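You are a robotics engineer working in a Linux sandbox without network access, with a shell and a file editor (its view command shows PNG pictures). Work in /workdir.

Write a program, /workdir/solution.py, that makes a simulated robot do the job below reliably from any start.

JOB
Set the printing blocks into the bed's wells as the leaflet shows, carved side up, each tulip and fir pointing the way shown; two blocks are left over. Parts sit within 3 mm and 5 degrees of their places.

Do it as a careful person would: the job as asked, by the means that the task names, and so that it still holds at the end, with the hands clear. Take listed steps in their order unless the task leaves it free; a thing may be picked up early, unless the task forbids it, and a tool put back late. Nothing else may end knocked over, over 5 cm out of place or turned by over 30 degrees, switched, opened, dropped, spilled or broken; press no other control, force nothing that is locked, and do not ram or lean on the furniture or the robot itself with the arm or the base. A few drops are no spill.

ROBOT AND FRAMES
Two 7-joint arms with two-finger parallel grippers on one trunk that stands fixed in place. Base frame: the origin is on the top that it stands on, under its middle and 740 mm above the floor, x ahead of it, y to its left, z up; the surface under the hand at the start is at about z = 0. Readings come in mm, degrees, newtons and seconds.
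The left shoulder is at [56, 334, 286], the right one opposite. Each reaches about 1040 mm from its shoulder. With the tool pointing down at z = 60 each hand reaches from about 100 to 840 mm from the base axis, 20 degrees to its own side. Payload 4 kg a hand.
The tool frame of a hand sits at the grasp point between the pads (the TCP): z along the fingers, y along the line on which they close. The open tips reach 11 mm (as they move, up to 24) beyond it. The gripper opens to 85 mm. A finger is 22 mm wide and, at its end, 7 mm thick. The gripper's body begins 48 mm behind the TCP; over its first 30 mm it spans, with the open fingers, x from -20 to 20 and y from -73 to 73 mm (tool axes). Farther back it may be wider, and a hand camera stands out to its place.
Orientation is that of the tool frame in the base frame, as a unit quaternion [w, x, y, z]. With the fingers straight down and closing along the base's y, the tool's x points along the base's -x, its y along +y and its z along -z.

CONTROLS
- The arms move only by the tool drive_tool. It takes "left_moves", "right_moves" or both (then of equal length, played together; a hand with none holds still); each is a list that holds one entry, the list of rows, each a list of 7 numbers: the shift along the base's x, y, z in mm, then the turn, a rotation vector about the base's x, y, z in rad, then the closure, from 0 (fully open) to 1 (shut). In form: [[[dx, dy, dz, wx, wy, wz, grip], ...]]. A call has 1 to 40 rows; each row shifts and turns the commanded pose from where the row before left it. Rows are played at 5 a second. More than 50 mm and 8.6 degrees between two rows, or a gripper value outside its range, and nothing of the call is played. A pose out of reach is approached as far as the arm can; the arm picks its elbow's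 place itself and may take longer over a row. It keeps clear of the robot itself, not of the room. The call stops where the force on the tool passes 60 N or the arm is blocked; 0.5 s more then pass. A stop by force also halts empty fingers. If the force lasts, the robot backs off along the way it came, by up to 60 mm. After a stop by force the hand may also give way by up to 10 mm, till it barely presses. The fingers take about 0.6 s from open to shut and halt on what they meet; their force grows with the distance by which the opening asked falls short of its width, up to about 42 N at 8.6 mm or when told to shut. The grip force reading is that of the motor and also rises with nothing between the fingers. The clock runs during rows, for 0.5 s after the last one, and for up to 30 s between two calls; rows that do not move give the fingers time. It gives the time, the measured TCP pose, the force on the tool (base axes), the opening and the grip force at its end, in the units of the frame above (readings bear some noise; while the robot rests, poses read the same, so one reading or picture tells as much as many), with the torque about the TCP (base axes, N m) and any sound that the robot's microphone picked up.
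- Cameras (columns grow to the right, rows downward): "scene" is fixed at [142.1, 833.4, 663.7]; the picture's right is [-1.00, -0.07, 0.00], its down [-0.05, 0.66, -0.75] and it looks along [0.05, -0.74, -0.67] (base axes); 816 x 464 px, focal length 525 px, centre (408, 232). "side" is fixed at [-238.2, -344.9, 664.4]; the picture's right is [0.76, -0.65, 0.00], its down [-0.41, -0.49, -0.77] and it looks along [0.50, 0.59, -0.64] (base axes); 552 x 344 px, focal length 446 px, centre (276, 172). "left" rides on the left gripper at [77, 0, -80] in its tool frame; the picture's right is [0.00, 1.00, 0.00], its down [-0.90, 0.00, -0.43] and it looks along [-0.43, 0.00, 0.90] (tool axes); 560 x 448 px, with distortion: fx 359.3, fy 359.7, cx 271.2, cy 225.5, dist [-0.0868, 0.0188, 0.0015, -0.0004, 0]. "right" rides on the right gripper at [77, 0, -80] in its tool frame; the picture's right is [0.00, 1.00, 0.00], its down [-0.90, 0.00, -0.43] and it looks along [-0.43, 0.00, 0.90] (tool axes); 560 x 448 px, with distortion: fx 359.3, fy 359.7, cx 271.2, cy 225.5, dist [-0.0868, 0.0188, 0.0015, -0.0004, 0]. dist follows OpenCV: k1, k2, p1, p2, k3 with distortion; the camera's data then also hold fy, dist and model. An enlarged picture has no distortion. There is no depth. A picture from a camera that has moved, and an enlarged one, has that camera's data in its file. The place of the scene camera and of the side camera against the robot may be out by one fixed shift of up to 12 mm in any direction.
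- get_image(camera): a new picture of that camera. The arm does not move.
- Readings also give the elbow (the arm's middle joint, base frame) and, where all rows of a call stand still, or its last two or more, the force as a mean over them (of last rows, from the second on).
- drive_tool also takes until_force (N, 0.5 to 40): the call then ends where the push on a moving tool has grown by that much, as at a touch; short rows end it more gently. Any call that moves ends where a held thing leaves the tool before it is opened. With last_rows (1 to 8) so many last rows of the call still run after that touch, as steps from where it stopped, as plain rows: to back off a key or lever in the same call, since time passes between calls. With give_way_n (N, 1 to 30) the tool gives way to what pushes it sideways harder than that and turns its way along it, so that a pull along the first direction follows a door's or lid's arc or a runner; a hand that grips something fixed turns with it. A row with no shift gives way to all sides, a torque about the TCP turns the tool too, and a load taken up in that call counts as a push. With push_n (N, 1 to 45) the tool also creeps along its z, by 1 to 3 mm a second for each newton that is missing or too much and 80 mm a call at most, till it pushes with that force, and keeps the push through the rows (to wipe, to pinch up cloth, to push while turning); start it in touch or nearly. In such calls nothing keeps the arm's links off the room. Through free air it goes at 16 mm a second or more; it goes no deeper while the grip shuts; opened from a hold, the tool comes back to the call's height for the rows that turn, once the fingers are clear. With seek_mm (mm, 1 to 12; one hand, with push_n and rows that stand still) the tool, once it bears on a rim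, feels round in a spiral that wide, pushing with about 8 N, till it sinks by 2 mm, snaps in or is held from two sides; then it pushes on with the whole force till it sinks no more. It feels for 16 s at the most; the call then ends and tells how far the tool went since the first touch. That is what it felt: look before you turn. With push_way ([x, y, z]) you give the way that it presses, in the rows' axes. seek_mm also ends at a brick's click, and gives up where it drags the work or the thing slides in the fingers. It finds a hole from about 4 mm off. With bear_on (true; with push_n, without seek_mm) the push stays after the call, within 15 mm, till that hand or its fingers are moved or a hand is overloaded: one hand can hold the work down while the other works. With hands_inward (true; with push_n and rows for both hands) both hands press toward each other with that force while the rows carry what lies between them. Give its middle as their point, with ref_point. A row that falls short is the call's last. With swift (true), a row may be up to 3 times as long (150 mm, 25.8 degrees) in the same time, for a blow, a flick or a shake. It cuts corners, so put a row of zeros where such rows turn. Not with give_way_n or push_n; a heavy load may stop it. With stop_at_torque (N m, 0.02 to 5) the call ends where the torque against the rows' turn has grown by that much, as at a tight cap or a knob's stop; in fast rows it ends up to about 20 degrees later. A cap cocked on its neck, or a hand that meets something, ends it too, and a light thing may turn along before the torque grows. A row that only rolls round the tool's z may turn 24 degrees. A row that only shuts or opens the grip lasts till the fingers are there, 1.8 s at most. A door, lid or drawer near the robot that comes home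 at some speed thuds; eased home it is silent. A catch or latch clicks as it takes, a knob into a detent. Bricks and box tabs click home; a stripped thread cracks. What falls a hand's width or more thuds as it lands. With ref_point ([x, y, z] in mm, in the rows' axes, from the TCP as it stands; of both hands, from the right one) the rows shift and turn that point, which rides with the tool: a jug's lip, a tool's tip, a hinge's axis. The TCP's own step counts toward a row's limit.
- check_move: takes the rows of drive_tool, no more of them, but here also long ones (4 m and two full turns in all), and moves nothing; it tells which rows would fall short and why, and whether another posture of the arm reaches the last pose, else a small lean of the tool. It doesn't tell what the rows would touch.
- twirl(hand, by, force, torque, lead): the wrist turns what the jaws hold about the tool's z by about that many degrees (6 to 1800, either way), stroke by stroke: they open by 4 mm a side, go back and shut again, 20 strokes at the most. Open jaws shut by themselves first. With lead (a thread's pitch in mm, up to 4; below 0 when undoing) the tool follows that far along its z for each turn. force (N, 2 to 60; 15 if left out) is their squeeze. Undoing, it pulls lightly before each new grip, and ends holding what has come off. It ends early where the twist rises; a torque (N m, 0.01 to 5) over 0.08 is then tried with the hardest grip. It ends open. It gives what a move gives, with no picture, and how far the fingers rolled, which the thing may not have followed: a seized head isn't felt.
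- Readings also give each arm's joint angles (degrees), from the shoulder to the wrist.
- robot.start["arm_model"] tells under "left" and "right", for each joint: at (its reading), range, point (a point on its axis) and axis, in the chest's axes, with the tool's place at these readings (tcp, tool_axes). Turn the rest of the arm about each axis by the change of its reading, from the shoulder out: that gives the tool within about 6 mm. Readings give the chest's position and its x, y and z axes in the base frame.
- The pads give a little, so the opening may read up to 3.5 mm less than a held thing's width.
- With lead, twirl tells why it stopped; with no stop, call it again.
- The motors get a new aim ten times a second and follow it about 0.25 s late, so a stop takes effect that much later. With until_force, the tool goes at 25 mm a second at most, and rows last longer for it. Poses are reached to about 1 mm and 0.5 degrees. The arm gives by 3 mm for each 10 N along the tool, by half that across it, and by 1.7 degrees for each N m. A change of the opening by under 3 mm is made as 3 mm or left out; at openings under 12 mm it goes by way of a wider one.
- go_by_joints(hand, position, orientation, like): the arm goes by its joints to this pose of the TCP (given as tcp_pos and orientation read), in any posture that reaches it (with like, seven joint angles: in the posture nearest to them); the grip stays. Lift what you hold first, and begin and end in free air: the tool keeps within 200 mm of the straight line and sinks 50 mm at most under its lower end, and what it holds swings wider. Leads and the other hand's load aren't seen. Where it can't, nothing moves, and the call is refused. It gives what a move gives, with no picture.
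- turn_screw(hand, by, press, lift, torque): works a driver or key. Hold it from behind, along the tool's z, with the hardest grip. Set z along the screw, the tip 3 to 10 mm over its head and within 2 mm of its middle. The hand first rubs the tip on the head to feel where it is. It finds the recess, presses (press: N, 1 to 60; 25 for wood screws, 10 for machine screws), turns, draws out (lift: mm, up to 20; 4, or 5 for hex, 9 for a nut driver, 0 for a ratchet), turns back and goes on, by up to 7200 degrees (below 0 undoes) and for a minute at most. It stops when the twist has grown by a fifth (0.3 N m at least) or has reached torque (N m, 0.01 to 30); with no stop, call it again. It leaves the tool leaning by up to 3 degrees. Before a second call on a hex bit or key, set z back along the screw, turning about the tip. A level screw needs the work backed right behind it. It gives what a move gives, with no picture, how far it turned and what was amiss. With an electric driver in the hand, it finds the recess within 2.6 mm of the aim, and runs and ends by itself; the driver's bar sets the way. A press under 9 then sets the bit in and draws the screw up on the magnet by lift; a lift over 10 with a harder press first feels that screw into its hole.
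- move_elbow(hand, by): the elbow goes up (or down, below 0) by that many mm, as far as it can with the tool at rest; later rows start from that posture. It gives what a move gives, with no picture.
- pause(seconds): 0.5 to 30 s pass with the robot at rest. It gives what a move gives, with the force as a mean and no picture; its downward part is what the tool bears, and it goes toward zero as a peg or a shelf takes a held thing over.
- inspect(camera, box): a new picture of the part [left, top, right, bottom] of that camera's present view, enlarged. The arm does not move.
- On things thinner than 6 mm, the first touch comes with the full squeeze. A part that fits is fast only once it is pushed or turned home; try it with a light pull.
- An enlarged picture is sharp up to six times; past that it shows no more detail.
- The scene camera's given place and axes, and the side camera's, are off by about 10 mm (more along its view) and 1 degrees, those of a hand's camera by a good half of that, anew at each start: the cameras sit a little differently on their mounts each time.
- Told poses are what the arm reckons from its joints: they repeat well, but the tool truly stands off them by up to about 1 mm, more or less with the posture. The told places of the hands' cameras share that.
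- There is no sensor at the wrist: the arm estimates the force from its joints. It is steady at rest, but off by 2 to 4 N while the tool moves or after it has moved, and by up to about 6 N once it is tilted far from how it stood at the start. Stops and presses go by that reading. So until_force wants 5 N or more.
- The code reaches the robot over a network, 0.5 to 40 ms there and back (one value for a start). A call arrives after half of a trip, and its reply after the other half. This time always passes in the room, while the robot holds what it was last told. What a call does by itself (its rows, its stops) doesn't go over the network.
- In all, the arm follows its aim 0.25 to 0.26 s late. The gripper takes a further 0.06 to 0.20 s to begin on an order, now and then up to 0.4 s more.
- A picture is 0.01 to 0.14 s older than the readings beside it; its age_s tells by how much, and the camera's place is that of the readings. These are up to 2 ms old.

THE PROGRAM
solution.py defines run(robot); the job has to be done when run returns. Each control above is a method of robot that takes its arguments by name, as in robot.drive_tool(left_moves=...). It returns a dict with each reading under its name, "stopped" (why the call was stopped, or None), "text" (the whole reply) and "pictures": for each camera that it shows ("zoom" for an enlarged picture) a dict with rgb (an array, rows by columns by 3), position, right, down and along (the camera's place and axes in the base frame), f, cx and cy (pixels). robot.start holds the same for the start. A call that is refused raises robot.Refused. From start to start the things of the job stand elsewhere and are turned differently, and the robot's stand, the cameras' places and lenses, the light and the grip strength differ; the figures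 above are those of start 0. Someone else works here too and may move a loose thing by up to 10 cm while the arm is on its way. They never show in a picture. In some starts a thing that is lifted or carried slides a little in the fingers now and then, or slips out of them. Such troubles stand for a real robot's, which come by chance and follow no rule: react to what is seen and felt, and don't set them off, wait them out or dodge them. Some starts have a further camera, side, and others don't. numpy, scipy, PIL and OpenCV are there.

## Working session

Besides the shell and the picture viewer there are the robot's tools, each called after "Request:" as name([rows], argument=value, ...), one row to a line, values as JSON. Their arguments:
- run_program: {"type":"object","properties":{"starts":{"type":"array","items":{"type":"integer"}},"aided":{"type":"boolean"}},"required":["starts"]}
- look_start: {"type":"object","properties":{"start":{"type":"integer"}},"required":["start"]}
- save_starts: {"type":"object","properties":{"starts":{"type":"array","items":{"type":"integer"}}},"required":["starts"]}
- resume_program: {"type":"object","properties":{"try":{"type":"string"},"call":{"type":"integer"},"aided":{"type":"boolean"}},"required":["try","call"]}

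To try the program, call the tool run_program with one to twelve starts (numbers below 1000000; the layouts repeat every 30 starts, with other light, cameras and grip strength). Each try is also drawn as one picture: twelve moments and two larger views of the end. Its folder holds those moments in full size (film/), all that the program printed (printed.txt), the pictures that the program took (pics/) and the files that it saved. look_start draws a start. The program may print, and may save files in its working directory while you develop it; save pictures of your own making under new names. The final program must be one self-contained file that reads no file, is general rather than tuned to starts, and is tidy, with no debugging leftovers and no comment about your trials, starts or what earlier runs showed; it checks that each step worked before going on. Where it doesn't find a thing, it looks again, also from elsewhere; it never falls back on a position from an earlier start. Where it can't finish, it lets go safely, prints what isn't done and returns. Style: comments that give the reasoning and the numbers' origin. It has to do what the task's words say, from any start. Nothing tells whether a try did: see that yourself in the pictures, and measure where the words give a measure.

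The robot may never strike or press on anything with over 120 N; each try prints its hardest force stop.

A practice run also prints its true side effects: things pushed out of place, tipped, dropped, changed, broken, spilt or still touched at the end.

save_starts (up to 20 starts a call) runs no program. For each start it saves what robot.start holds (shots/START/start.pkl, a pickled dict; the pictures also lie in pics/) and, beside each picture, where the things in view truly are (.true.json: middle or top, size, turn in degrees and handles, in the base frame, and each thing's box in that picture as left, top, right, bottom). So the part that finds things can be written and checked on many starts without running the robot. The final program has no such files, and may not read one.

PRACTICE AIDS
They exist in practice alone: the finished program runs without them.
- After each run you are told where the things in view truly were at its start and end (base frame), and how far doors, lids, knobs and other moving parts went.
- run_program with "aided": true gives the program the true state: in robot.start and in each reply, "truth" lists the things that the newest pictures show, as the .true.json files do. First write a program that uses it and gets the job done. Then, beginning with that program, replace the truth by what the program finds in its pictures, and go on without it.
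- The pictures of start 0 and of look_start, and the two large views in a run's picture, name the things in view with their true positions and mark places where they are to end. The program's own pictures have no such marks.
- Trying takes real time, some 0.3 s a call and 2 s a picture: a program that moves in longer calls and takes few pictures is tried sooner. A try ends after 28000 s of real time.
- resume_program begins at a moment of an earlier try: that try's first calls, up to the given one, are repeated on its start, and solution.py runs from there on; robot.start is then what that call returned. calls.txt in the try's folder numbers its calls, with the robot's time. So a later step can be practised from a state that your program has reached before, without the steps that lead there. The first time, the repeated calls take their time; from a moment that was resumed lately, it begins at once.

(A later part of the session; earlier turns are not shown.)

```bash
cd /workdir && cat src/c_arm.py src/d_plan.py
```

```text
# ---- The robot and what it has to keep clear of ----

# Link lengths from robot.start["arm_model"].
UPPER_ARM, FOREARM, WRIST_TO_TCP = 420.8, 314.3, 309.5
# The elbow's range lets the wrist be 244 to 735 mm from the shoulder; some reserve is kept.
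NEAREST, FARTHEST = 252.0, 724.0
# The fingers' ends lie this far beyond the TCP on a block (measured by touch), and are this wide.
FINGER_TIP, FINGER_WIDTH = 22.3, 22.0
# The hand as balls (x, y, z, radius) in the tool frame. The first rows are fingers and load.
HAND = np.array([
    (0, 0, 14, 20), (0, 28, 9, 14), (0, -28, 9, 14), (0, 32, -15, 17), (0, -32, -15, 17),
    (0, 42, -45, 24), (0, -42, -45, 24), (0, 30, -75, 28), (0, -30, -75, 28),  # linkage
    (0, 0, -100, 40), (0, 0, -135, 42), (0, 0, -180, 40), (0, 0, -225, 46), (0, 0, -268, 52),
    (0, 0, -310, 55),  # gripper body and wrist
    (80, 0, -97, 22), (55, 24, -151, 33), (55, -24, -151, 33), (-42, 0, -97, 24),  # camera, boxes
], float)
FINGER_BALLS = 5
SQUEEZE = 18.0  # by so much a ball may stand out from the part that it covers
# Balls along the forearm and the upper arm, as shares of the way from the elbow.
FOREARM_BALLS, UPPER_ARM_BALLS = np.linspace(0, 0.8, 5), np.linspace(0.15, 0.75, 5)
RADII = np.concatenate([HAND[:, 3], [62, 55, 50, 48, 48], np.full(5, 52)])
# Rods (start, end, radius): the foot, plate, pole and head of the mast between the arms.
MAST = [((0, 0, 0), (0, 0, 40), 50), ((-82, 0, 90), (42, 0, 90), 34),
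        ((0, 0, 100), (-165, 0, 880), 17), ((-200, 0, 920), (-150, 0, 920), 70)]
# The tool pointing straight down with its camera toward +x.
DOWN = np.diag([1.0, -1.0, -1.0])
# Largest row, a little under the limits of drive_tool (mm, degrees).
ROW_SHIFT, ROW_TURN = 44.0, 7.6


class Dropped(Trouble):
    """The block has left the fingers."""


def from_rods(points, rods):
    """Distance of points from the nearest rod's surface."""
    gaps = []
    for start, end, radius in rods:
        offset, line = points - start, np.subtract(end, start)
        share = np.clip(offset @ line / (line @ line), 0, 1)
        gaps.append(norm(offset - share[..., None] * line) - radius)
    return np.min(gaps, axis=0)


def from_balls(balls, others):
    """Least gap between each arm posture in `balls` and any posture in `others`."""
    others, radii = others.reshape(-1, 3), np.resize(RADII, others.size // 3)
    squares = np.sum(balls ** 2, axis=-1)[..., None] + np.sum(others ** 2, axis=-1) - 2 * balls @ others.T
    return ((np.sqrt(np.maximum(squares, 0)) - radii).min(axis=-1) - RADII).min(axis=-1)


def no_worse(margins):
    """Where routes (rows) keep a margin over zero or, near an end that has less, no less than that."""
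    fade = np.linspace(2, 0, margins.shape[1]).clip(0, 1)
    least = np.minimum(np.minimum(margins[:, :1], 0) * fade, np.minimum(margins[:, -1:], 0) * fade[::-1])
    return margins >= least - 2


class Room:
    """The bed, the leaflet and the wall, as far as they are known."""

    def __init__(self):
        self.bed = self.leaflet = None
        self.margin = 45.0  # the fixed cameras place the leaflet only to about 35 mm

    def from_leaflet(self, points):
        """Distance from the wedge of the sheet and its prop; never more than the true one."""
        x, y, z = np.moveaxis(carry(inverse(self.leaflet), points), -1, 0)
        sin, cos = np.sin(np.radians(SHEET_SLANT)), np.cos(np.radians(SHEET_SLANT))
        side_view = np.maximum.reduce([z * cos - x * sin, -x, x - LEAFLET_DEPTH, z - SHEET_LENGTH * sin])
        beyond_end = abs(y) - SHEET_HALF
        return np.where((side_view > 0) & (beyond_end > 0), np.hypot(side_view, beyond_end),
                        np.maximum(side_view, beyond_end))

    def gaps(self, balls):
        """For each ball of an arm: the room left sideways, and above what lies on the table."""
        depth = carry(inverse(self.bed), balls)[..., 0]
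        # Along the wall stand cops and ledgers, up to 150 mm high.
        back = np.maximum(WALL - 110 - depth, balls[..., 2] - 170)
        around = np.minimum.reduce([self.from_leaflet(balls) - self.margin, WALL - depth, back])
        floor = MOTIF_TOP + WELL_FLOOR * over_bed(self.bed, balls, RADII)
        return around - RADII, balls[..., 2] - RADII - floor - 4


def paced(poses, stride=1.0):
    """Rows (shift, turn) that follow a chain of poses, speeding up and slowing down gently."""
    rotations = Rotation.from_matrix(poses[:, :3, :3])
    turns = np.degrees((rotations[1:] * rotations[:-1].inv()).magnitude())
    needs = np.maximum(norm(np.diff(poses[:, :3, 3], axis=0)) / ROW_SHIFT, turns / ROW_TURN) / stride
    clock = np.cumsum([0, *(needs + 1e-6)])
    count = int(np.ceil(clock[-1])) + 2
    speed = np.minimum(np.minimum(np.arange(count), np.arange(count)[::-1]) + 1, 3)
    ticks = np.minimum(np.cumsum([0, *speed]) * clock[-1] / speed.sum(), clock[-1])
    places = np.column_stack([np.interp(ticks, clock, values) for values in poses[:, :3, 3].T])
    turned = Slerp(clock, rotations)(ticks)
    return np.column_stack([np.diff(places, axis=0), (turned[1:] * turned[:-1].inv()).as_rotvec()])


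class Arm:
    """One arm: its reach, its routes, its gripper and its camera.

    Routes are planned in states (azimuth and radius of the wrist about the shoulder, height of the
    TCP, spin of the camera from outward, lean, roll). A straight line between two states keeps the
    wrist in reach and the last joint off its stop, which lies at a spin of 180 degrees.
    """

    def __init__(self, robot, name, readings, room):
        self.robot, self.name, self.readings, self.room = robot, name, readings, room
        self.other = None
        self.model = {key: np.array(value) for key, value in robot.start["arm_model"][name].items()}
        self.chest = frame(np.transpose(robot.start["chest axes"]), robot.start["chest position"])
        foot, shoulder = carry(self.chest, self.model["point"][:2])
        self.shoulder = np.array([*foot[:2], shoulder[2]])
        self.column = [(self.shoulder * [1, 1, 0], self.shoulder, 46),
                       (self.shoulder - [0, 0, 25], self.shoulder + [0, 0, 15], 62)]
        # The camera's told place on the tool, and the correction that calibration finds for it.
        self.eye = inverse(self.pose) @ View(robot.start["pictures"][name]).told
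        self.mount = np.eye(4)
        self.bed = None  # as this arm reckons it: the two differ by up to 2 mm
        self.closure, self.loaded = 0.0, False
        self.dice = np.random.default_rng(0)

    def reading(self, key):
        return self.readings[f"{self.name}_{key}"]

    @property
    def pose(self):
        rotation = Rotation.from_quat(np.roll(self.reading("orientation"), -1))
        return frame(rotation.as_matrix(), self.reading("tcp_pos"))

    # -- The arm with its elbow on top --

    def states_of(self, poses):
        wrist = carry(poses, [(0, 0, -WRIST_TO_TCP)])[:, 0] - self.shoulder
        heading, lean, roll = Rotation.from_matrix(poses[:, :3, :3] @ DOWN).as_euler("ZYX", degrees=True).T
        return np.column_stack([bearing(wrist), norm(wrist[:, :2]), poses[:, 2, 3],
                                wrap(heading - bearing(wrist)), lean, roll])

    def poses_of(self, states):
        azimuth, radius, height, spin, lean, roll = states.T
        rotations = turn("ZYX", np.column_stack([azimuth + spin, lean, roll])) @ DOWN
        outward = np.column_stack([np.cos(np.radians(azimuth)), np.sin(np.radians(azimuth))])
        places = self.shoulder[:2] + radius[:, None] * outward + WRIST_TO_TCP * rotations[:, :2, 2]
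        return frame(rotations, np.column_stack([places, height]))

    def wrist_and_elbow(self, poses):
        wrist = carry(poses, [(0, 0, -WRIST_TO_TCP)])[:, 0]
        span, line = norm(wrist - self.shoulder)[:, None], unit(wrist - self.shoulder)
        along = (UPPER_ARM ** 2 - FOREARM ** 2 + span ** 2) / (2 * span)
        up = unit([0, 0, 1] - line * line[:, 2:])
        return wrist, self.shoulder + along * line + np.sqrt(np.maximum(UPPER_ARM ** 2 - along ** 2, 0)) * up

    def balls(self, poses, elbows=None):
        wrist, highest = self.wrist_and_elbow(poses)
        elbow = (highest if elbows is None else np.asarray(elbows))[:, None]
        return np.concatenate([carry(poses, HAND[:, :3]),
                               elbow + FOREARM_BALLS[:, None] * (wrist[:, None] - elbow),
                               elbow + UPPER_ARM_BALLS[:, None] * (self.shoulder - elbow)], axis=1)

    def present_balls(self):
        return self.balls(self.pose[None], [self.reading("elbow")])

    def slack(self, poses, working=False):
        """For each pose, the least room (mm or degrees) left to a limit of the arm or to the room.

        While `working`, the fingers may be down among the blocks.
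        """
        around, above = self.room.gaps(self.balls(poses))
        wrist, elbow = self.wrist_and_elbow(poses)
        span = norm(wrist - self.shoulder)
        bend = np.degrees(np.arccos(np.clip(np.sum(unit(wrist - elbow) * poses[:, :3, 2], axis=1), -1, 1)))
        # With the upper arm upright, the first and third joints line up and the arm may flip over.
        forward = np.sum((elbow - self.shoulder)[:, :2] * unit((wrist - self.shoulder)[:, :2]), axis=1)
        return np.min([around.min(axis=1), above[:, FINGER_BALLS * working:].min(axis=1), span - NEAREST,
                       FARTHEST - span, 110 - bend, forward - 50, 172 - abs(bearing(wrist - self.shoulder))], axis=0)

    def ease(self, poses):
        """For each pose, the room left to the robot's trunk and to the last joint's stop.

        The robot guards these limits itself, and the balls are too large by up to SQUEEZE, so
        going under zero by that much is worth a question to check_move.
        """
        balls = self.balls(poses)
        trunk = from_rods(balls, MAST + self.other.column) - RADII - 6
        own = from_rods(balls[:, :len(HAND)], self.column) - HAND[:, 3] - 6
        return np.min([trunk.min(axis=1), own.min(axis=1), 1.5 * (158 - abs(self.states_of(poses)[:, 3]))], axis=0)

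    def comfort(self, poses, working=False):
        """Zero for poses that are plainly free, up to SQUEEZE below for doubtful ones, else -inf."""
        wrist, elbow = self.wrist_and_elbow(poses)
        sideways = unit(np.cross([0, 0, 1], wrist - self.shoulder))
        # The wrist bends about the normal of forearm and tool; a straight wrist may bend any way.
        hinge = np.cross(unit(wrist - elbow), poses[:, :3, 2])
        hinge = hinge * np.sign(np.sum(hinge * sideways, axis=1))[:, None] + 0.1 * sideways
        twist = bearing(-np.einsum("nij,ni->nj", poses[:, :3, 1::-1], hinge))
        ease = np.minimum(np.minimum(self.ease(poses), 1.5 * (158 - abs(twist))), 0)
        return np.where((self.slack(poses, working) > 0) & (ease > -SQUEEZE), ease, -np.inf)

    def effort(self, starts, goals):
        """About how many rows lie between poses."""
        one, other = self.states_of(starts), self.states_of(goals)
        heading = abs(other[:, 0] + other[:, 3] - one[:, 0] - one[:, 3])
        return np.maximum(norm(goals[:, :3, 3] - starts[:, :3, 3]) / ROW_SHIFT, heading / ROW_TURN)

    def routes(self, goal, avoid=None):
        """Chains of free poses: the direct one, then ever wider random detours, short ones first."""
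        ends = self.states_of(np.array([self.pose, goal]))
        share = np.linspace(0, 1, 20, endpoint=False)[:, None]
        for width in (0, 0.15, 0.3, 0.6, 1, 1, 1.5, 1.5):
            count = 40 if width else 1
            vias = ends[0] + np.sort(self.dice.random((count, 2, 1)), axis=1) * (ends[1] - ends[0])
            detours = self.dice.normal(size=(count, 2, 6)) * width * [12, 90, 120, 40, 15, 0]
            detours[..., 2] = abs(detours[..., 2])
            knots = np.concatenate([np.tile(ends[0], (count, 1, 1)), vias + detours,
                                    np.tile(ends[1], (count, 1, 1))], axis=1)
            states = (knots[:, :-1, None] + share * np.diff(knots, axis=1)[:, :, None]).reshape(count, -1, 6)
            states = np.concatenate([states, knots[:, -1:]], axis=1)
            poses = self.poses_of(states.reshape(-1, 6))
            margins = [self.slack(poses), self.ease(poses), 170 - abs(states[..., 3])]
            if avoid is not None:
                margins.append(from_balls(self.balls(poses), avoid) - 25)
            free = np.all([no_worse(margin.reshape(count, -1)) for margin in margins], axis=(0, 2))
            found = poses.reshape(count, -1, 4, 4)[free]
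            yield from sorted(found, key=lambda route: self.effort(route[:-1], route[1:]).sum())[:2]

    # -- The arm as it will really move --

    def kinematics(self, joints):
        """The tool's pose, and a point on each joint's axis with its direction."""
        link, points, axes = self.chest, [], []
        for angle, point, axis in zip(joints - self.model["at"], self.model["point"], self.model["axis"]):
            points.append(carry(link, point))
            axes.append(link[:3, :3] @ axis)
            rotation = cv2.Rodrigues(np.radians(angle) * unit(axis))[0]
            link = link @ frame(rotation, point - rotation @ point)
        return link @ frame(self.model["tool_axes"].T, self.model["tcp"]), np.array(points), np.array(axes)

    def foresee(self, poses):
        """The arm's balls along a chain of poses, and for how many poses all is well.

        drive_tool turns the joints by the least that it can (metres against radians), which swings
        the elbow aside by up to a third of the hand's spin: toward the wall, it may be.
        """
        joints, track, elbows = np.array(self.reading("joint angles"), float), [], []
        for pose in poses:
            for _ in range(2):
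                tool, points, axes = self.kinematics(joints)
                jacobian = np.vstack([np.cross(axes, tool[:3, 3] - points).T / 1000, axes.T])
                error = [*(pose[:3, 3] - tool[:3, 3]) / 1000, *cv2.Rodrigues(pose[:3, :3] @ tool[:3, :3].T)[0][:, 0]]
                joints = joints + np.degrees(jacobian.T @ np.linalg.solve(jacobian @ jacobian.T + 1e-5 * np.eye(6), error))
            track.append(joints)
            elbows.append(points[3])
        balls = self.balls(poses, elbows)
        around = self.room.gaps(balls)[0][:, len(HAND):].min(axis=1) - 10
        unflipped = 115 - abs(np.array(track)[:, [2, 4]]).max(axis=1)
        well = (around >= min(0, around[0] - 2)) & (unflipped >= min(0, unflipped[0] - 60))
        return balls, len(poses) if well.all() else int(well.argmin())

    # -- Moves --

    def call(self, control, **arguments):
        reply = getattr(self.robot, control)(**arguments)
        self.readings.update(reply)
        if self.loaded and self.reading("gripper_width") < 30:
            self.loaded = False
            raise Dropped("the block slipped out of the fingers")
        return reply

    def moves(self, rows):
        return {f"{self.name}_moves": [[[*map(float, row), float(self.closure)] for row in rows]]}

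    def allows(self, poses):
        """Ask the robot, which knows its own limits best, whether it can follow these poses."""
        chain = np.array([self.pose, *poses])
        rows = paced(chain, max(1.0, len(paced(chain)) / 36))
        try:
            return "fall short" not in self.robot.check_move(**self.moves(rows))["text"]
        except self.robot.Refused:
            return False

    def follow(self, poses, **options):
        """Drive from the measured pose through poses; False if a stop ended the move."""
        rows = paced(np.array([self.pose, *poses]))
        for part in np.array_split(rows, -(-len(rows) // 40)):
            if self.call("drive_tool", **self.moves(part), **options)["stopped"]:
                return False
        return True

    def is_at(self, goal):
        error = inverse(goal) @ self.pose
        return norm(error[:3, 3]) < 6 and Rotation.from_matrix(error[:3, :3]).magnitude() < np.radians(3)

    def travel(self, goal, then=(), yielding=False):
        """Go to a pose through free air, so that the poses `then` can follow.

        The other arm makes way, unless this one is `yielding` to it. Where the elbow would swing
        too far, the way is taken in legs, with the elbow lifted between them.
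        """
        def open_for(chain, balls):
            return (yielding or self.other.make_way(balls[::-3])) and self.allows(chain)

        avoid = self.other.present_balls() if yielding else None
        for attempt in range(5):
            lifted_elbow = self.lift_elbow(15 if attempt else 35)
            legs = []
            for route in islice(self.routes(goal, avoid), 5):
                chain = np.array([*route, *then])
                balls, count = self.foresee(chain)
                if count == len(chain) and open_for(chain, balls):
                    self.follow(route)
                    if self.is_at(goal):
                        return
                    raise Trouble(f"the {self.name} arm did not arrive")
                cut = min(count, len(route)) * 2 // 3
                if cut and self.effort(route[:1], route[cut:cut + 1])[0] > 4:
                    legs.append((route[:cut], balls[:cut]))
            if attempt or not self.swivel() > 15:
                leg = next((leg for leg, balls in legs[:2] if attempt < 4 and open_for(leg, balls)), None)
                if leg is not None:
                    self.follow(leg)
                elif not (self.untangle() or lifted_elbow):
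                    break
        raise Trouble(f"the {self.name} arm found no way")

    def make_way(self, swept):
        """Park clear of the postures that the other arm is about to take; False if there's no place."""
        if from_balls(self.present_balls(), swept)[0] > 35:
            return True
        parks = self.poses_of(np.array([(azimuth, radius, height, 0, 0, 0) for azimuth in range(-150, 151, 15)
                                        for radius, height in ((300, 150), (400, 250), (520, 380))], float))
        parks = parks[(self.slack(parks) > 10) & (self.ease(parks) > 10)]
        gaps = from_balls(self.balls(parks), swept)
        # Away from the bed is best, as the other arm keeps coming back to it.
        merit = (np.minimum(gaps, 150) + 0.25 * np.minimum(norm(parks[:, :2, 3] - self.room.bed[:2, 3]), 600)
                 - 2 * self.effort(self.pose[None], parks))
        for index in [index for index in np.argsort(-merit) if gaps[index] > 45][:8:2]:
            with suppress(Trouble):
                self.travel(parks[index], yielding=True)
                return True
        return False

    def swivel(self):
        """By how many degrees the elbow has swung aside from the top."""
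        (wrist,), (highest,) = self.wrist_and_elbow(self.pose[None])
        line = unit(wrist - self.shoulder)
        one, other = (unit(np.cross(line, elbow - self.shoulder)) for elbow in (highest, self.reading("elbow")))
        return np.degrees(np.arccos(np.clip(one @ other, -1, 1)))

    def lift_elbow(self, tolerance):
        """Lift the elbow if it has swung aside by more than that; True if this helped."""
        before = self.swivel()
        if before > tolerance:
            rise = self.wrist_and_elbow(self.pose[None])[1][0, 2] - self.reading("elbow")[2]
            with suppress(self.robot.Refused):
                self.call("move_elbow", hand=self.name, by=float(rise + 10))
        return self.swivel() < before - 3

    def untangle(self):
        """Bring back the plain posture if the shoulder or the wrist has flipped; True if it did."""
        joints = self.reading("joint angles")
        if max(abs(joints[2]), abs(joints[4])) < 100:
            return False
        # The joints swing the hand wide, so this is done high up and far from the trunk.
        azimuth, _, _, spin, _, _ = self.states_of(self.pose[None])[0]
        turns = np.clip(azimuth + np.arange(-60, 61, 15), -120, 120)
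        places = self.poses_of(np.array([(angle, 430, 220, np.clip(spin, -90, 90), 0, 0) for angle in turns]))
        balls = self.balls(places)
        place = places[np.minimum(self.room.gaps(balls)[0].min(axis=1), self.ease(places)).argmax()]
        route = next((route for route in islice(self.routes(place), 4) if self.allows(route)), None)
        if route is not None and self.other.make_way(self.balls(route[::-3])):
            self.follow(route)
        azimuth, _, height, spin, _, _ = self.states_of(self.pose[None])[0]
        way = self.model["axis"][0, 2]  # the two arms count these joints in opposite senses
        if height > 150:
            with suppress(self.robot.Refused):
                self.call("go_by_joints", hand=self.name, position=self.reading("tcp_pos"),
                          orientation=self.reading("orientation"),
                          like=[float(way * azimuth), 20.0, 0.0, 100.0, 0.0, 60.0, float(way * spin)])
                return True
        return False

    def open_to(self, opening):
        self.closure, self.loaded = 1 - opening / 85, False
        self.call("drive_tool", **self.moves(np.zeros((1, 6))))

    def grip(self):
        """Shut the fingers; True if they hold a block (its width may read 3.5 mm short)."""
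        self.open_to(0)
        self.loaded = 33 < self.reading("gripper_width") < 41
        return self.loaded

    # -- Camera --

    def look(self):
        return View(self.robot.get_image(camera=self.name)["pictures"][self.name], self.mount)

    def zoom(self, view, points):
        """An enlarged picture of the part of the present view that holds these points."""
        pixels = np.clip(view.pixels(points), 0, view.size)
        box = [int(value) for value in (*pixels.min(axis=0), *pixels.max(axis=0))]
        return View(self.robot.inspect(camera=self.name, box=box)["pictures"]["zoom"], self.mount)

    def tool_in(self, view):
        """The tool's pose at the moment of a picture."""
        return view.told @ inverse(self.eye)

    def in_sight(self, eyes, points):
        """Where neither the robot's trunk nor the leaflet stands between eyes and points."""
        rays = np.array([eyes + share * (points - eyes) for share in np.linspace(0, 0.9, 12)])
        trunk = from_rods(rays, MAST + self.column + self.other.column)
        return np.minimum(trunk, self.room.from_leaflet(rays)).min(axis=0) > 8

    def viewpoints(self, point, distance):
        """Free tool poses that show a point a little above the middle, where no finger hides it."""
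        rotations = turn("ZY", list(product(range(0, 360, 15), (-55, -40, -25, -12, 0, 12)))) @ DOWN
        aim = carry(self.eye, distance * unit(np.array([0, -0.15, 1])))
        poses = frame(rotations, point - rotations @ aim)
        return poses[(self.comfort(poses) == 0) & self.in_sight((poses @ self.eye)[:, :3, 3], point)]


# ---- Grasps ----

HOVER = 70.0  # backed off this far along the fingers, the camera has the block in mid-picture
CARRY = 56.0  # a carried block's bottom passes 18 mm over seated blocks, and has little way to fall
# Fingertips over the block's bottom: for a well they have to clear the bed's top, 8 mm up.
HIGH_GRIP, LOW_GRIP = 11.0, 5.0
# A negative lean lifts the camera. Leaning the other way it sees a held block too flatly to
# measure it for a well, but that is the way to reach in beside the arm's own base.
WELL_LEANS, ALL_LEANS = (0, -15, -25, -35, 12), (0, -8, -15, -25, -35, -45, 8, 15, 25, 33, 39)
# Seated blocks stand 18 mm apart, which leaves room for a finger at the narrow opening only.
WIDE, NARROW = 56.0, 46.0

# `hold` is the tool's pose in the block's frame, `target` the pose that the block is to get.
Plan = namedtuple("Plan", "cost arm block hold opening target")


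@dataclass(eq=False)
class Block:
    kind: str
    pose: np.ndarray
    seen_from: float  # the camera's distance; the nearer, the better the pose


def backed(poses, by):
    return poses @ level(0, 0, -by)


def lifted(tools, block):
    """The tool's poses with a block, now at this pose, raised to carrying height."""
    return raised(tools, max(CARRY - block[..., 2, 3].min(), 30))


def holds(leans, tips):
    """Tool poses that pinch a block's middle from each side, with the fingers' corner at `tips`."""
    sides, leans = np.array(list(product((0, 90, 180, 270), leans)), float).T
    rotations = turn("ZY", np.column_stack([sides, leans])) @ DOWN
    inset = 6.0  # the middle of the touching part of a pad, from its end
    height = tips + inset * np.cos(np.radians(leans)) + FINGER_WIDTH / 2 * abs(np.sin(np.radians(leans)))
    return frame(rotations, height[:, None] * [0, 0, 1] - (FINGER_TIP - inset) * rotations[:, :, 2])


def strain(arm, tools, block):
    """The cost of working at these tool poses, on a block that lies at this pose; inf if barred."""
    return -4 * np.min([arm.comfort(tools, working=True), arm.comfort(backed(tools, HOVER)),
                        arm.comfort(lifted(tools, block))], axis=0)


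@lru_cache(None)
def finger_points(opening):
    """Points on and in both fingers, which are 7 mm thick at the end and 15 mm at 30 mm from it."""
    x, share, back, side = np.array(list(product(np.linspace(-11, 11, 6), (0, 0.5, 1), range(0, 45, 5), (-1, 1)))).T
    return np.column_stack([x, side * (opening / 2 + share * (7 + 0.27 * back)), FINGER_TIP - back])


def fingers_fit(tools, opening, bed, blocks):
    """At which tool poses the open fingers keep 2 mm from the table, the bed and these blocks."""
    points = carry(tools, finger_points(opening))
    free = points[..., 2] > 2 + BED_TOP * over_bed(bed, points, 3)
    for block in blocks:
        if norm(tools[:, :2, 3] - block[:2, 3]).min() < 110:
            local = carry(inverse(block), points)
            free &= (abs(local[..., :2]).max(axis=-1) > BLOCK_HALF + 2) | (local[..., 2] > MOTIF_TOP + 2)
    return free.all(axis=1)


def turned_like(pose, model):
    """The pose of a fourfold block, turned by quarters to be most like another."""
    return pose @ level(0, 0, 0, 90 * round(wrap(yaw_of(model) - yaw_of(pose)) / 90))


def pinched(hold):
    """A hold after the shutting pads have centred the block and squared it up."""
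    side = 90 * round(bearing(hold[:3, 1]) / 90) + 90
    tool = level(0, 0, 0, -side) @ hold
    lean = np.degrees(np.arctan2(-tool[0, 2], -tool[2, 2]))
    return level(0, 0, 0, side) @ frame(turn("y", lean) @ DOWN, tool[:3, 3] * [1, 0, 1])
```

```bash
cd /workdir && cat src/e_job.py src/dev.py
```

```text
# ---- The job ----

# The table within the arms' reach, in cells.
CELL = 15.0
CELLS = lattice(np.arange(-300, 900, CELL), np.arange(-900, 901, CELL))
# Calibration views: the point of the bed looked at, and the spin and lean wished for. Spins part
# the camera's shift from the bed's; different points and leans part its turn from the bed's.
CALIBRATION = [((30, 65), -75, -5), ((-30, 65), 0, -25), ((-30, -65), 0, 0), ((30, -65), 75, -20)]
# How far a block's fit may stray from the first guess (shift and turn, the block's axes).
LYING, TILTED = (3, 3, 0.3, 0.2, 0.2, 5), (4, 4, 5, 10, 10, 8)
# Rows that take a block once round a circle of 1.5 mm and twist it to and fro by 1.5 degrees.
ROCKING = np.diff([np.zeros(6), *([1.5 * np.cos(a), 1.5 * np.sin(a), 0, 0, 0, np.radians(1.5) * np.sin(2.5 * a)]
                                  for a in np.linspace(0, 2 * np.pi, 11)), np.zeros(6)], axis=0)


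class Job:
    def __init__(self, robot):
        self.robot = robot
        self.room = Room()
        readings = dict(robot.start)
        self.arms = [Arm(robot, name, readings, self.room) for name in ("left", "right")]
        self.arms[0].other, self.arms[1].other = self.arms[::-1]
        self.active = self.arms[0]
        self.pattern = []   # each well's (kind, yaw)
        self.filled = set()
        self.blocks = []    # loose blocks that have been measured
        self.hints = []     # (kind, point) of motifs that haven't
        self.looks = []     # (point, eye) of the looks taken in search of blocks
        self.failed = []    # (arm, tool pose) of grasps that came to nothing
        self.bare = np.zeros(CELLS.shape[:2], bool)
        self.seen = np.zeros(CELLS.shape[:2], bool)

    # -- Looking round --

    def fixed_views(self):
        return [View(self.robot.get_image(camera=name)["pictures"][name])
                for name in ("scene", "side") if name in self.robot.start["pictures"]]

    def view_from(self, choices):
        """Take a picture from the cheapest of (cost, arm, pose) that can be reached."""
        for _, arm, pose in sorted(choices, key=lambda choice: choice[0])[:9:2]:
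            with suppress(Trouble):
                arm.closure = 0.0
                arm.travel(pose)
                self.active = arm
                return arm.look()
        raise Trouble("no place to look from can be reached")

    def look_at(self, point, distance, lean=-25.0, heading=None):
        """A hand picture of a point, from another side than earlier looks at that place."""
        earlier = [eye for place, eye in self.looks if norm(place - point) < 50]
        choices = []
        for arm in self.arms:
            poses = arm.viewpoints(point, distance)
            if len(poses):
                cost = (self.detour(arm, poses) + 0.4 * abs(arm.states_of(poses)[:, 4] - lean)
                        + sum(np.maximum(160 - norm(poses[:, :3, 3] - eye), 0) for eye in earlier))
                if heading is not None:
                    cost += abs(wrap(yaw_of(poses) - heading))
                choices += [(value, arm, pose) for value, pose in zip(cost, poses)]
        try:
            return self.view_from(choices)
        finally:
            self.looks.append((point, self.active.pose[:3, 3]))

    def detour(self, arm, poses):
        """The rows to each pose, with some for the other arm to make way."""
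        return arm.effort(arm.pose[None], poses) + 10 * (arm is not self.active)

    def survey(self):
        """Find the bed and the leaflet, calibrate both hand cameras and read the pattern."""
        views = [View(picture) for picture in self.robot.start["pictures"].values()]
        for attempt in range(3):
            # The bed stands ahead of the robot; behind it is only floor of much the same brown.
            self.room.bed = with_brass_ahead(views, find_bed(views, (500, 0), 500, 6, np.arange(-90, 90, 4)))
            self.room.leaflet = find_leaflet(views, self.room.bed)
            try:
                arms = sorted(self.arms, key=lambda arm: apart(arm.pose, self.room.bed))
                close_ups = [(arm, view) for arm in arms for view in self.calibrate(arm)]
                break
            except Trouble:
                if attempt == 2:
                    raise
                views = self.fixed_views() + [arm.look() for arm in self.arms]
        self.read_leaflet([view for _, view in close_ups])
        for arm, view in close_ups:
            self.notice(arm, view)

    def calibrate(self, arm):
        """Fit the camera's mount, and the bed as this arm reckons it, to four views of the wells."""
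        views = []
        way = 1 if arm.states_of(arm.pose[None])[0, 3] < 0 else -1
        for aim, spin, lean in CALIBRATION[::way]:
            poses = arm.viewpoints(carry(self.room.bed, (*aim, BED_TOP)), 270)
            if len(poses):
                cost = abs(arm.states_of(poses)[:, 3:5] - [spin, lean]) @ [1, 2]
                views.append(self.view_from([(value, arm, pose) for value, pose in zip(cost, poses)]))
        if len(views) < 3:
            raise Trouble(f"the {arm.name} hand can't get to see the bed")
        guesses = (with_brass_ahead(views, find_wells(view, self.room.bed)) for view in views)
        for guess in guesses:
            for view in views:
                view.pose = view.told
            arm.bed, arm.mount, count = fit_bed(views, guess, (6, 6, 2, 5, 5, 5, 1, 1, 1), (12, 8, 5, 3, 2))
            # A view shows up to 336 rim points; a fit that is off by a rim's width gets under 130.
            if count > 170 * len(views):
                self.room.bed = arm.bed
                return views
        arm.mount = np.eye(4)
        raise Trouble("the bed was not found")

    def read_leaflet(self, views):
        for lean, distance in ((5, 260), (-5, 330), (12, 220), (0, 400)):
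            self.room.leaflet = find_leaflet(views, self.room.bed)
            panel = carry(sheet_of(self.room.leaflet), (*PANEL, 0))
            with suppress(Trouble, self.robot.Refused):
                views = views + [self.look_at(panel, distance, lean, yaw_of(self.room.leaflet) + 180)]
                self.room.leaflet = find_leaflet(views, self.room.bed)
                self.pattern = read_panel(self.active.zoom(views[-1], panel_grid(self.room.leaflet).reshape(-1, 3)),
                                          self.room.leaflet)
                if self.pattern:
                    self.room.margin = 15.0
                    self.notice(self.active, views[-1])
                    return
        raise Trouble("the leaflet could not be read")

    # -- Keeping track of the blocks --

    def seat(self, well, bed=None):
        """The pose that a well's block is to have."""
        bed = self.room.bed if bed is None else bed
        return bed @ level(*WELLS[well], WELL_FLOOR, self.pattern[well][1])

    def seated(self):
        return [self.seat(well) for well in self.filled]

    def motifs_in(self, view):
        """(kind, pixel, point) of what may be a loose block's motif: not print, floor or seated."""
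        for kind, pixel, area in motif_blobs(view):
            point = view.on_plane(pixel, MOTIF_TOP)
            if point is None:
                continue
            reach = point - view.pose[:3, 3]
            if self.room.from_leaflet(point - np.linspace(0, 1, 60)[:, None] * reach).min() < 3:
                continue
            size = area * norm(reach) ** 3 / -reach[2] / view.focal.prod()  # motifs have 250 to 700 mm2
            raised_point = view.on_plane(pixel, WELL_FLOOR + MOTIF_TOP)
            if (100 < size < 1600 and view.sample(view.masks["wood"], PATCH + point).mean() > 0.08
                    and not any(self.pattern[well][0] == kind and norm(self.seat(well)[:2, 3] - raised_point[:2]) < 22
                                for well in self.filled)):
                yield kind, pixel, point

    def identify(self, view, kind, pixel):
        """The pose of the block that a motif is on: on the table, in a well or on the bed's top."""
        fits = [(0.0, None)]
        for base in (0.0, WELL_FLOOR, BED_TOP):
            middle = view.on_plane(pixel, base + MOTIF_TOP - 1.5)
            if over_bed(self.room.bed, middle, 10) == (base > 0):
                guess, score = match_block(view, kind, middle)
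                if score > 0.7:
                    fits.append(fit_block(view, kind, guess, LYING)[::-1])
        share, pose = max(fits, key=lambda fit: fit[0])
        # A whole block gets over 0.8; print and half-hidden motifs stay under 0.5.
        return pose if share > 0.65 else None

    def notice(self, arm, view):
        """Bring blocks, hints and the map of bare table up to date; returns the blocks measured."""
        eye = view.pose[:3, 3]

        def shown_as(name, points):
            # The fingers, as grey as the table, fill the picture's lowest third.
            plain = (view.pixels(points)[..., 1] < 0.65 * view.size[1]) & (norm(points - eye) < 600)
            return plain & (view.sample(view.masks[name], points) > 0.9)

        open_view = arm.in_sight(eye, CELLS)
        self.bare |= shown_as("table", CELLS) & open_view
        self.seen |= self.bare | shown_as("brown", CELLS) & open_view
        face = lattice((-8, 0, 8), (-8, 0, 8), BODY_TOP)
        self.blocks = [block for block in self.blocks if not (
            shown_as("table", carry(block.pose, face)).all() and arm.in_sight(eye, block.pose[:3, 3]))]
        measured = []
        for kind, pixel, point in self.motifs_in(view):
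            pose = self.identify(view, kind, pixel) if norm(point - eye) < 560 else None
            if pose is None:
                self.hints.append((kind, point))
                continue
            block = Block(kind, pose, norm(point - eye))
            same = [old for old in self.blocks if norm(old.pose[:3, 3] - pose[:3, 3]) < 24]
            if not any(old.kind == kind and old.seen_from < 0.7 * block.seen_from and apart(old.pose, pose) < 5
                       for old in same):
                self.blocks = [old for old in self.blocks if old not in same] + [block]
                measured.append(block)
        self.sift_hints()
        return measured

    def sift_hints(self):
        """Drop the hints that a measured block explains, or that three looks have not cleared up."""
        self.hints = [(kind, point) for kind, point in self.hints if kind in dict(self.pattern)
                      and not any(block.kind == kind and norm(block.pose[:2, 3] - point[:2]) < 40 for block in self.blocks)
                      and sum(norm(place - point) < 50 for place, _ in self.looks) < 3]

    def open_cells(self, margin):
        """The cells that are this far from the bed, the leaflet, the robot and every known block."""
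        trunk = MAST + self.arms[0].column + self.arms[1].column
        free = ~over_bed(self.room.bed, CELLS, margin) & (self.room.from_leaflet(CELLS) > margin)
        free &= from_rods(CELLS + [0, 0, 40], trunk) > margin
        for block in self.blocks:
            free &= norm(CELLS[..., :2] - block.pose[:2, 3]) > margin + 30
        return free & (carry(inverse(self.room.bed), CELLS)[..., 0] < WALL - 110)

    def search(self, kind):
        """One look for a block: where a motif was glimpsed, else where no camera has seen the table."""
        if not any(hint[0] == kind for hint in self.hints):
            self.hints += [(found, point) for view in self.fixed_views() for found, _, point in self.motifs_in(view)
                           if not over_bed(self.room.bed, point, 20) and min(
                               norm(point - arm.shoulder) for arm in self.arms) < 900]
            self.sift_hints()
        points = [point for found, point in self.hints if found == kind]
        if points:
            point = min(points, key=lambda p: norm(p - self.active.pose[:3, 3]))
            self.hints = [hint for hint in self.hints if norm(hint[1] - point) > 50]
        else:
            unknown = self.open_cells(10) & ~self.seen
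            for place, _ in self.looks:
                unknown &= norm(CELLS - place) > 70
            unknown = cv2.erode(unknown.astype(np.float32), np.ones((2, 2), np.uint8))  # room for a block
            # The blocks are strewn round the bed, most of them within 300 mm.
            promise = unknown * cv2.GaussianBlur(unknown, (0, 0), 4) * np.exp(-norm(CELLS - self.room.bed[:3, 3]) / 120)
            if promise.max() < 1e-3:
                raise Trouble(f"no {kind} block was found")
            point = CELLS[np.unravel_index(promise.argmax(), promise.shape)]
        again = any(norm(place - point) < 50 for place, _ in self.looks)
        with suppress(Trouble):
            view = self.look_at(point, 210 if again else 340)
            self.notice(self.active, view)

    # -- Planning --

    def obstacles(self, block):
        return self.seated() + [other.pose for other in self.blocks if other is not block]

    def grasps(self, block, choice):
        """(cost, arm, hold, opening) for each of these holds that an arm can take on a block."""
        tools = block.pose @ choice
        wide, narrow = (fingers_fit(tools, opening, self.room.bed, self.obstacles(block)) for opening in (WIDE, NARROW))
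        for arm in self.arms:
            cost = (self.detour(arm, backed(tools, HOVER)) + strain(arm, tools, block.pose)
                    + 0.3 * abs(arm.states_of(tools)[:, 4]) + 8 * ~wide)
            for failed in (pose for other, pose in self.failed if other is arm):
                # A marker far out on the hand tells apart places, sides and leans alike.
                cost += 100 * (norm(carry(tools, [(100, 0, -200)])[:, 0] - carry(failed, (100, 0, -200))) < 25)
            for index in np.flatnonzero(narrow & np.isfinite(cost)):
                yield cost[index], arm, choice[index], WIDE if wide[index] else NARROW

    def direct_plans(self, block, well):
        """The ways to take a block to a well in one grasp."""
        turns = (0, 90, 180, 270) if block.kind in FOURFOLD else (0,)
        for cost, arm, hold, opening in self.grasps(block, holds(WELL_LEANS, HIGH_GRIP)):
            targets = np.array([self.seat(well, arm.bed) @ level(0, 0, 0, yaw) for yaw in turns])
            total = cost + arm.effort((block.pose @ hold)[None], targets @ hold) + strain(arm, targets @ hold, targets)
            if np.isfinite(total.min()):
                yield Plan(total.min(), arm, block, hold, opening, targets[total.argmin()])

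    def free_spots(self, start, end):
        """Middles of bare patches of table, those nearest to the way between two poses first."""
        patches = cv2.erode(self.bare.astype(np.uint8), np.ones((5, 5), np.uint8)) > 0
        spots = CELLS[::2, ::2][(patches & self.open_cells(50))[::2, ::2]]
        return spots[np.argsort(norm(spots - start[:3, 3]) + 1.3 * norm(spots - end[:3, 3]))]

    def relay_plans(self, block, well=None):
        """The ways to move a block to a free spot, from which one grasp takes it to the well if given."""
< truncated lines 272-286 >
...ndex = np.unravel_index(totals.argmin(), totals.shape)
            if np.isfinite(totals[first, index]):
                _, arm, hold, opening = firsts[first]
                yield Plan(30 + totals[first, index], arm, block, hold, opening, targets[index])

    def plan_for(self, well):
        """The next move toward filling a well, or None if no known block will do."""
        kind = self.pattern[well][0]
        strays = [block for block in self.blocks if over_bed(self.room.bed, block.pose[:3, 3])]
        blocks = strays[:1] or [block for block in self.blocks if block.kind == kind]
        plans = [plan for block in blocks if block.kind == kind for plan in self.direct_plans(block, well)]
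        if min((plan.cost for plan in plans), default=np.inf) > 70:
            for block in blocks:
                plans += islice(self.relay_plans(block, well if block.kind == kind else None), 12)
        return min(plans, key=lambda plan: plan.cost, default=None)

    # -- Handling --

    def take(self, plan):
        """Pick the block up; returns the hold, or None if the block lay otherwise than planned for."""
        arm, old = plan.arm, plan.block
        self.active, arm.closure = arm, 1 - plan.opening / 85
        tool = old.pose @ plan.hold
        arm.travel(backed(tool, HOVER), then=[tool, lifted(tool, old.pose)])
        # Someone may have moved the block, so only this last picture counts.
        self.blocks.remove(old)
        near = [block for block in self.notice(arm, arm.look())
                if block.kind == old.kind and apart(block.pose, old.pose) < 15]
        if not near:
            self.hints.append((old.kind, old.pose[:3, 3]))
            return None
        block = near[0]
        if block.kind in FOURFOLD:
            block.pose = turned_like(block.pose, old.pose)
        tool = block.pose @ plan.hold
        if (abs(wrap(yaw_of(block.pose) - yaw_of(old.pose))) > 12
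                or not fingers_fit(tool[None], plan.opening, self.room.bed, self.obstacles(block))[0]):
            return None
        self.blocks.remove(block)
        if not (arm.follow([backed(tool, 35), tool], until_force=12) and arm.grip()):
            self.hints.append((block.kind, block.pose[:3, 3]))
            self.let_go(arm, plan.opening)
            raise Trouble(f"the {block.kind} block was missed")
        hold = pinched(inverse(block.pose) @ arm.pose)
        arm.follow([lifted(arm.pose, block.pose)])
        return hold

    def let_go(self, arm, opening=NARROW):
        arm.open_to(opening)
        arm.follow([backed(arm.pose, HOVER)])

    def put_down(self, arm, kind, target, hold):
        """Lower the block to the table by touch, let go, and see where it lies."""
        goal = target @ hold
        arm.follow([raised(goal, 35)])
        arm.follow([raised(goal, -3)], until_force=8)
        self.let_go(arm, WIDE)
        self.hints.append((kind, target[:3, 3]))
        self.notice(arm, arm.look())

    def measure_held(self, arm, view, kind, hold):
        """The hold as the picture shows it. Between the pads a block can only slide and pivot."""
        tool = arm.tool_in(view)
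        across = abs(np.round(hold[:3, 1]))  # which of the block's axes the pads press along
        guess = tool @ inverse(hold)
        pose, share = fit_block(view, kind, guess, [*(1.5 - across)[:2], 0.4, *(0.2 + 0.2 * across)])
        if share < 0.8:
            pose, share = fit_block(view, kind, guess, [*(6 - 5.5 * across), *(0.3 + 8 * across)], (14, 9, 6, 4, 2.5, 1.5))
        if share < 0.6:
            raise Trouble("the held block is not as expected")
        return inverse(pose) @ tool

    def set_in(self, arm, well, target, hold):
        """Measure block and well in one picture, push the block home, let go and check it."""
        kind = self.pattern[well][0]
        view = arm.look()
        hold = self.measure_held(arm, view, kind, hold)
        solids = [carry(pose, BLOCK_CORNERS) for pose in (*self.seated(), arm.pose @ inverse(hold))]
        solids += [carry(arm.pose, corners((-20, 18 * side, -50), (20, 60 * side, FINGER_TIP))) for side in (-1, 1)]
        bed, _, count = fit_bed([view], arm.bed, (0.7, 0.7, 0.1), (3.5, 2), solids)
        if count > 20:
            target = bed @ inverse(arm.bed) @ target
        goal = target @ hold
        rim = BED_TOP - WELL_FLOOR

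        def depth_left():
            return (arm.pose @ inverse(hold))[2, 3] - WELL_FLOOR

        arm.follow([raised(goal, 30), raised(goal, rim + 7)])
        # Aiming 3 mm too deep gives a push of 10 N on the well's floor.
        arm.follow([raised(goal, rim + 2), raised(goal, -3)], until_force=20)
        if depth_left() > 3:
            # The chamfers are too rough to guide the block by themselves: rock it in, else feel round.
            arm.call("drive_tool", **arm.moves(ROCKING), push_n=12, push_way=[0, 0, -1])
        if depth_left() > 3:
            arm.call("drive_tool", **arm.moves(np.zeros((3, 6))), push_n=10, seek_mm=4, push_way=[0, 0, -1])
        if depth_left() > 3:
            arm.follow([raised(arm.pose, CARRY - BED_TOP)])
            raise Trouble("the block did not go into its well")
        self.let_go(arm)
        view = arm.look()
        if self.sits_in(view, well, arm.bed):
            self.filled.add(well)
        self.notice(arm, view)

    def sits_in(self, view, well, bed):
        """Whether a picture shows the right block, the right way round, level and down in a well."""
        seat = self.seat(well, bed)
        pose, share = fit_block(view, self.pattern[well][0], seat, (0.7, 0.7, 3, 2, 2, 2))
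        error = inverse(seat) @ pose
        return share > 0.6 and norm(error[:3, 3]) < 2.5 and tilt_of(error) < 4 and abs(yaw_of(error)) < 4

    def carry_out(self, plan, well):
        """One move of a block. Whatever goes wrong, it ends with the hand empty."""
        arm, kind, hold = plan.arm, plan.block.kind, plan.hold
        try:
            try:
                hold = self.take(plan)
                if hold is None:
                    return
                arm.travel(lifted(plan.target @ hold, plan.target), then=[plan.target @ hold])
                if plan.target[2, 3] > 0:
                    self.set_in(arm, well, plan.target, hold)
                else:
                    self.put_down(arm, kind, plan.target, hold)
            except Dropped:
                raise
            except Trouble as trouble:
                print(f"Trying another way, as {trouble}.")
                self.failed.append((arm, plan.block.pose @ plan.hold))
                if arm.loaded:
                    self.set_aside(arm, kind, hold)
        except Dropped:
            print(f"The {kind} block slipped out of the fingers; looking for it.")
            below = arm.pose[:3, 3] * [1, 1, 0]
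            self.looks = [look for look in self.looks if norm(look[0] - below) > 150]
            self.seen &= norm(CELLS - below) > 150
            arm.follow([raised(arm.pose, 50)])
            view = self.look_at(below, 260)
            self.notice(self.active, view)

    def set_aside(self, arm, kind, hold):
        """Put the held block on the nearest free spot that the arm gets to."""
        held = arm.pose @ inverse(hold)
        targets = np.array([level(*spot, yaw_of(held) + yaw) for spot in self.free_spots(held, held)[:60]
                            for yaw in (0, -45, 45)]).reshape(-1, 4, 4)
        for target in targets[strain(arm, targets @ hold, targets) == 0][:12:3]:
            try:
                arm.travel(lifted(target @ hold, target), then=[target @ hold])
            except Dropped:
                raise
            except Trouble:
                continue
            return self.put_down(arm, kind, target, hold)
        raise Trouble("there is no place to put the block down")

    def fill(self, well):
        moves = searches = 0
        while well not in self.filled:
            if moves >= 10 or searches >= 25:
                raise Trouble("it has not worked in many attempts")
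            plan = self.plan_for(well)
            if plan:
                moves += 1
                self.carry_out(plan, well)
            else:
                searches += 1
                self.search(self.pattern[well][0])

    def check_bed(self):
        """Look the bed over, and count as empty each well whose block fails in two looks."""
        doubtful = set(self.filled)
        for _ in range(2):
            if doubtful:
                middle = np.mean([self.seat(well)[:3, 3] for well in doubtful], axis=0)
                view = self.look_at(middle, 300)
                doubtful = {well for well in doubtful if not self.sits_in(view, well, self.active.bed)}
        self.filled -= doubtful
        if doubtful:
            self.notice(self.active, view)

    def work(self):
        self.survey()
        for _ in range(3):
            for well, (kind, _) in enumerate(self.pattern):
                try:
                    self.fill(well)
                except Trouble as trouble:
                    print(f"The {kind} for well {well + 1} has to wait: {trouble}.")
                    if any(arm.loaded for arm in self.arms):
                        raise
            self.check_bed()
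            if len(self.filled) == len(WELLS):
                return
            self.looks, self.failed = [], []

    def finish(self):
        """Let go of anything still held, by touch, and lift both hands well clear."""
        for arm in self.arms:
            with suppress(Trouble, self.robot.Refused):
                if arm.loaded:
                    arm.follow([raised(arm.pose, 25 - arm.pose[2, 3])], until_force=8)
                    self.let_go(arm)
            with suppress(Trouble, self.robot.Refused):
                if arm.pose[2, 3] < 150:
                    arm.follow([raised(arm.pose, 170 - arm.pose[2, 3])])


def run(robot):
    job = Job(robot)
    try:
        job.work()
    except (Trouble, robot.Refused) as trouble:
        print(f"Stopped: {trouble}.")
    job.finish()
    empty = [well + 1 for well in range(len(WELLS)) if well not in job.filled]
    print(f"Not done: wells {empty} (counted down the columns from the left)." if empty
          else "All twelve blocks sit in their wells.")


# ======== development harness ========
import pickle, time as _time
np.set_printoptions(precision=1, suppress=True, linewidth=200)
_LOG = []; _OUT = open("dev.txt", "w"); _T0 = _time.time(); _J = {}
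def _say(*a):
    print("%6.1f" % _J.get("clock", 0), *a, file=_OUT, flush=True)
def _six(p):
    return np.array([*p[:3, 3], *Rotation.from_matrix(p[:3, :3]).as_rotvec(degrees=True)])
def _xyz(p):
    return "(%.1f %.1f %.1f y%.1f t%.1f)" % (*p[:3, 3], yaw_of(p), tilt_of(p))
class _Robot:
    def __init__(s, r): s.r = r; s.start = r.start; s.Refused = r.Refused; s.n = 0; s.pics = 0
    def __getattr__(s, name):
        f = getattr(s.r, name)
        def g(**k):
            s.n += 1
            try: r = f(**k)
            except s.Refused as e:
                _say("REFUSED", name, str(e)[:200]); raise
            _J["clock"] = r.get("clock", _J.get("clock", 0))
            if name in ("get_image", "inspect"):
                s.pics += 1; _J["pic"] = len(_LOG)
                _LOG.append(dict(n=s.n, cam=k["camera"], pic=list(r["pictures"].values())[0], truth=r.get("truth")))
                _say("  #%d pic%d" % (s.n, len(_LOG) - 1), k["camera"])
            elif name == "check_move":
                if "fall short" in r["text"]: _say("  #%d CHECK" % s.n, r["text"][r["text"].find("(row"):][:200].replace("\n", " "))
            else:
                h = k.get("hand") or ("left" if "left_moves" in k else "right")
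                opt = {a: b for a, b in k.items() if "moves" not in a and a not in ("position", "orientation", "hand", "by", "push_way", "like")}
                _say("  #%d" % s.n, name[:5], h, len(k.get(h + "_moves", [[]])[0]), opt or "", np.array(r[h + "_tcp_pos"]), "q", np.round(r[h + "_joint angles"]).astype(int),
                     "F", np.round(r[h + "_ft_force"]).astype(int), "w", r[h + "_gripper_width"], ("STOP " + str(r["stopped"])[11:80]) if r["stopped"] else "",
                     r.get("the %s tool went since the first touch" % h, ""))
            return r
        return g
def _wrap(owner, name, show):
    f = getattr(owner, name) if not isinstance(owner, dict) else owner[name]
    def g(*a, **k):
        try: r = f(*a, **k)
        except Trouble as e:
            _say(name, "TROUBLE", e); raise
        t = show(r, *a, **k)
        if t: _say(name, t)
        return r
    if isinstance(owner, dict): owner[name] = g
    else: setattr(owner, name, g)
def _plan(p, job, well):
    if p is None: return "well %d: none" % well
    return "well %d %s cost %.0f %s from %s to %s st %s open %d" % (well, p.block.kind, p.cost, p.arm.name, _xyz(p.block.pose), _xyz(p.target), p.arm.states_of((p.block.pose @ p.hold)[None])[0].round(), p.opening)
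_wrap(Job, "plan_for", _plan)
_wrap(Job, "calibrate", lambda r, job, arm: "%s bed %s mount %s" % (arm.name, _xyz(arm.bed), np.round(_six(arm.mount), 2).tolist()))
_wrap(Job, "read_leaflet", lambda r, job, v: "%s %s" % (_xyz(job.room.leaflet), " ".join(k[0] + str(y) for k, y in job.pattern)))
_wrap(Job, "notice", lambda r, job, *a: "%s | known %d hints %s" % (" ".join(b.kind[0] + _xyz(b.pose) for b in r), len(job.blocks), [(k[0], *p[:2].round().astype(int).tolist()) for k, p in job.hints]))
_wrap(Job, "look_at", lambda r, job, p, d, *a: "%s d%d" % (p, d))
_wrap(Job, "measure_held", lambda r, job, arm, view, kind, hold: "change %s" % _six(hold @ inverse(r)))
_wrap(Job, "sits_in", lambda r, job, view, well, bed: "%d %s share %.2f err %s" % (well, r, _J["fit"][1], _six(inverse(job.seat(well, bed)) @ _J["fit"][0])))
_wrap(Job, "set_in", lambda *a: None); _wrap(Job, "take", lambda r, *a: "None" if r is None else None)
_wrap(Arm, "travel", lambda *a, **k: None)
_wrap(Arm, "foresee", lambda r, arm, poses: None if r[1] == len(poses) else "%s %d of %d" % (arm.name, r[1], len(poses)))
_wrap(globals(), "fit_block", lambda r, *a, **k: _J.update(fit=r))
_wrap(globals(), "fit_bed", lambda r, views, bed, *a, **k: "count %d moved %s" % (r[2], _xyz(inverse(bed) @ r[0])))
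_wrap(globals(), "find_bed", lambda r, *a, **k: _xyz(r))
_wrap(globals(), "find_leaflet", lambda r, *a, **k: _xyz(r))
_run = run
_init = Job.__init__
def _keep(s, robot): _init(s, robot); _J["job"] = s
Job.__init__ = _keep
def run(robot):
    r = _Robot(robot)
    try: _run(r)
    except BaseException:
        import traceback; _say(traceback.format_exc()); raise
    finally:
        job = _J["job"]
        pickle.dump(dict(log=_LOG, mounts={a.name: a.mount for a in job.arms}, beds={a.name: a.bed for a in job.arms}, eyes={a.name: a.eye for a in job.arms}, leaflet=job.room.leaflet), open("log.pkl", "wb"))
        print("sim %.0f s, real %.0f s, calls %d, pics %d" % (_J.get("clock", 0), _time.time() - _T0, r.n, r.pics))
```

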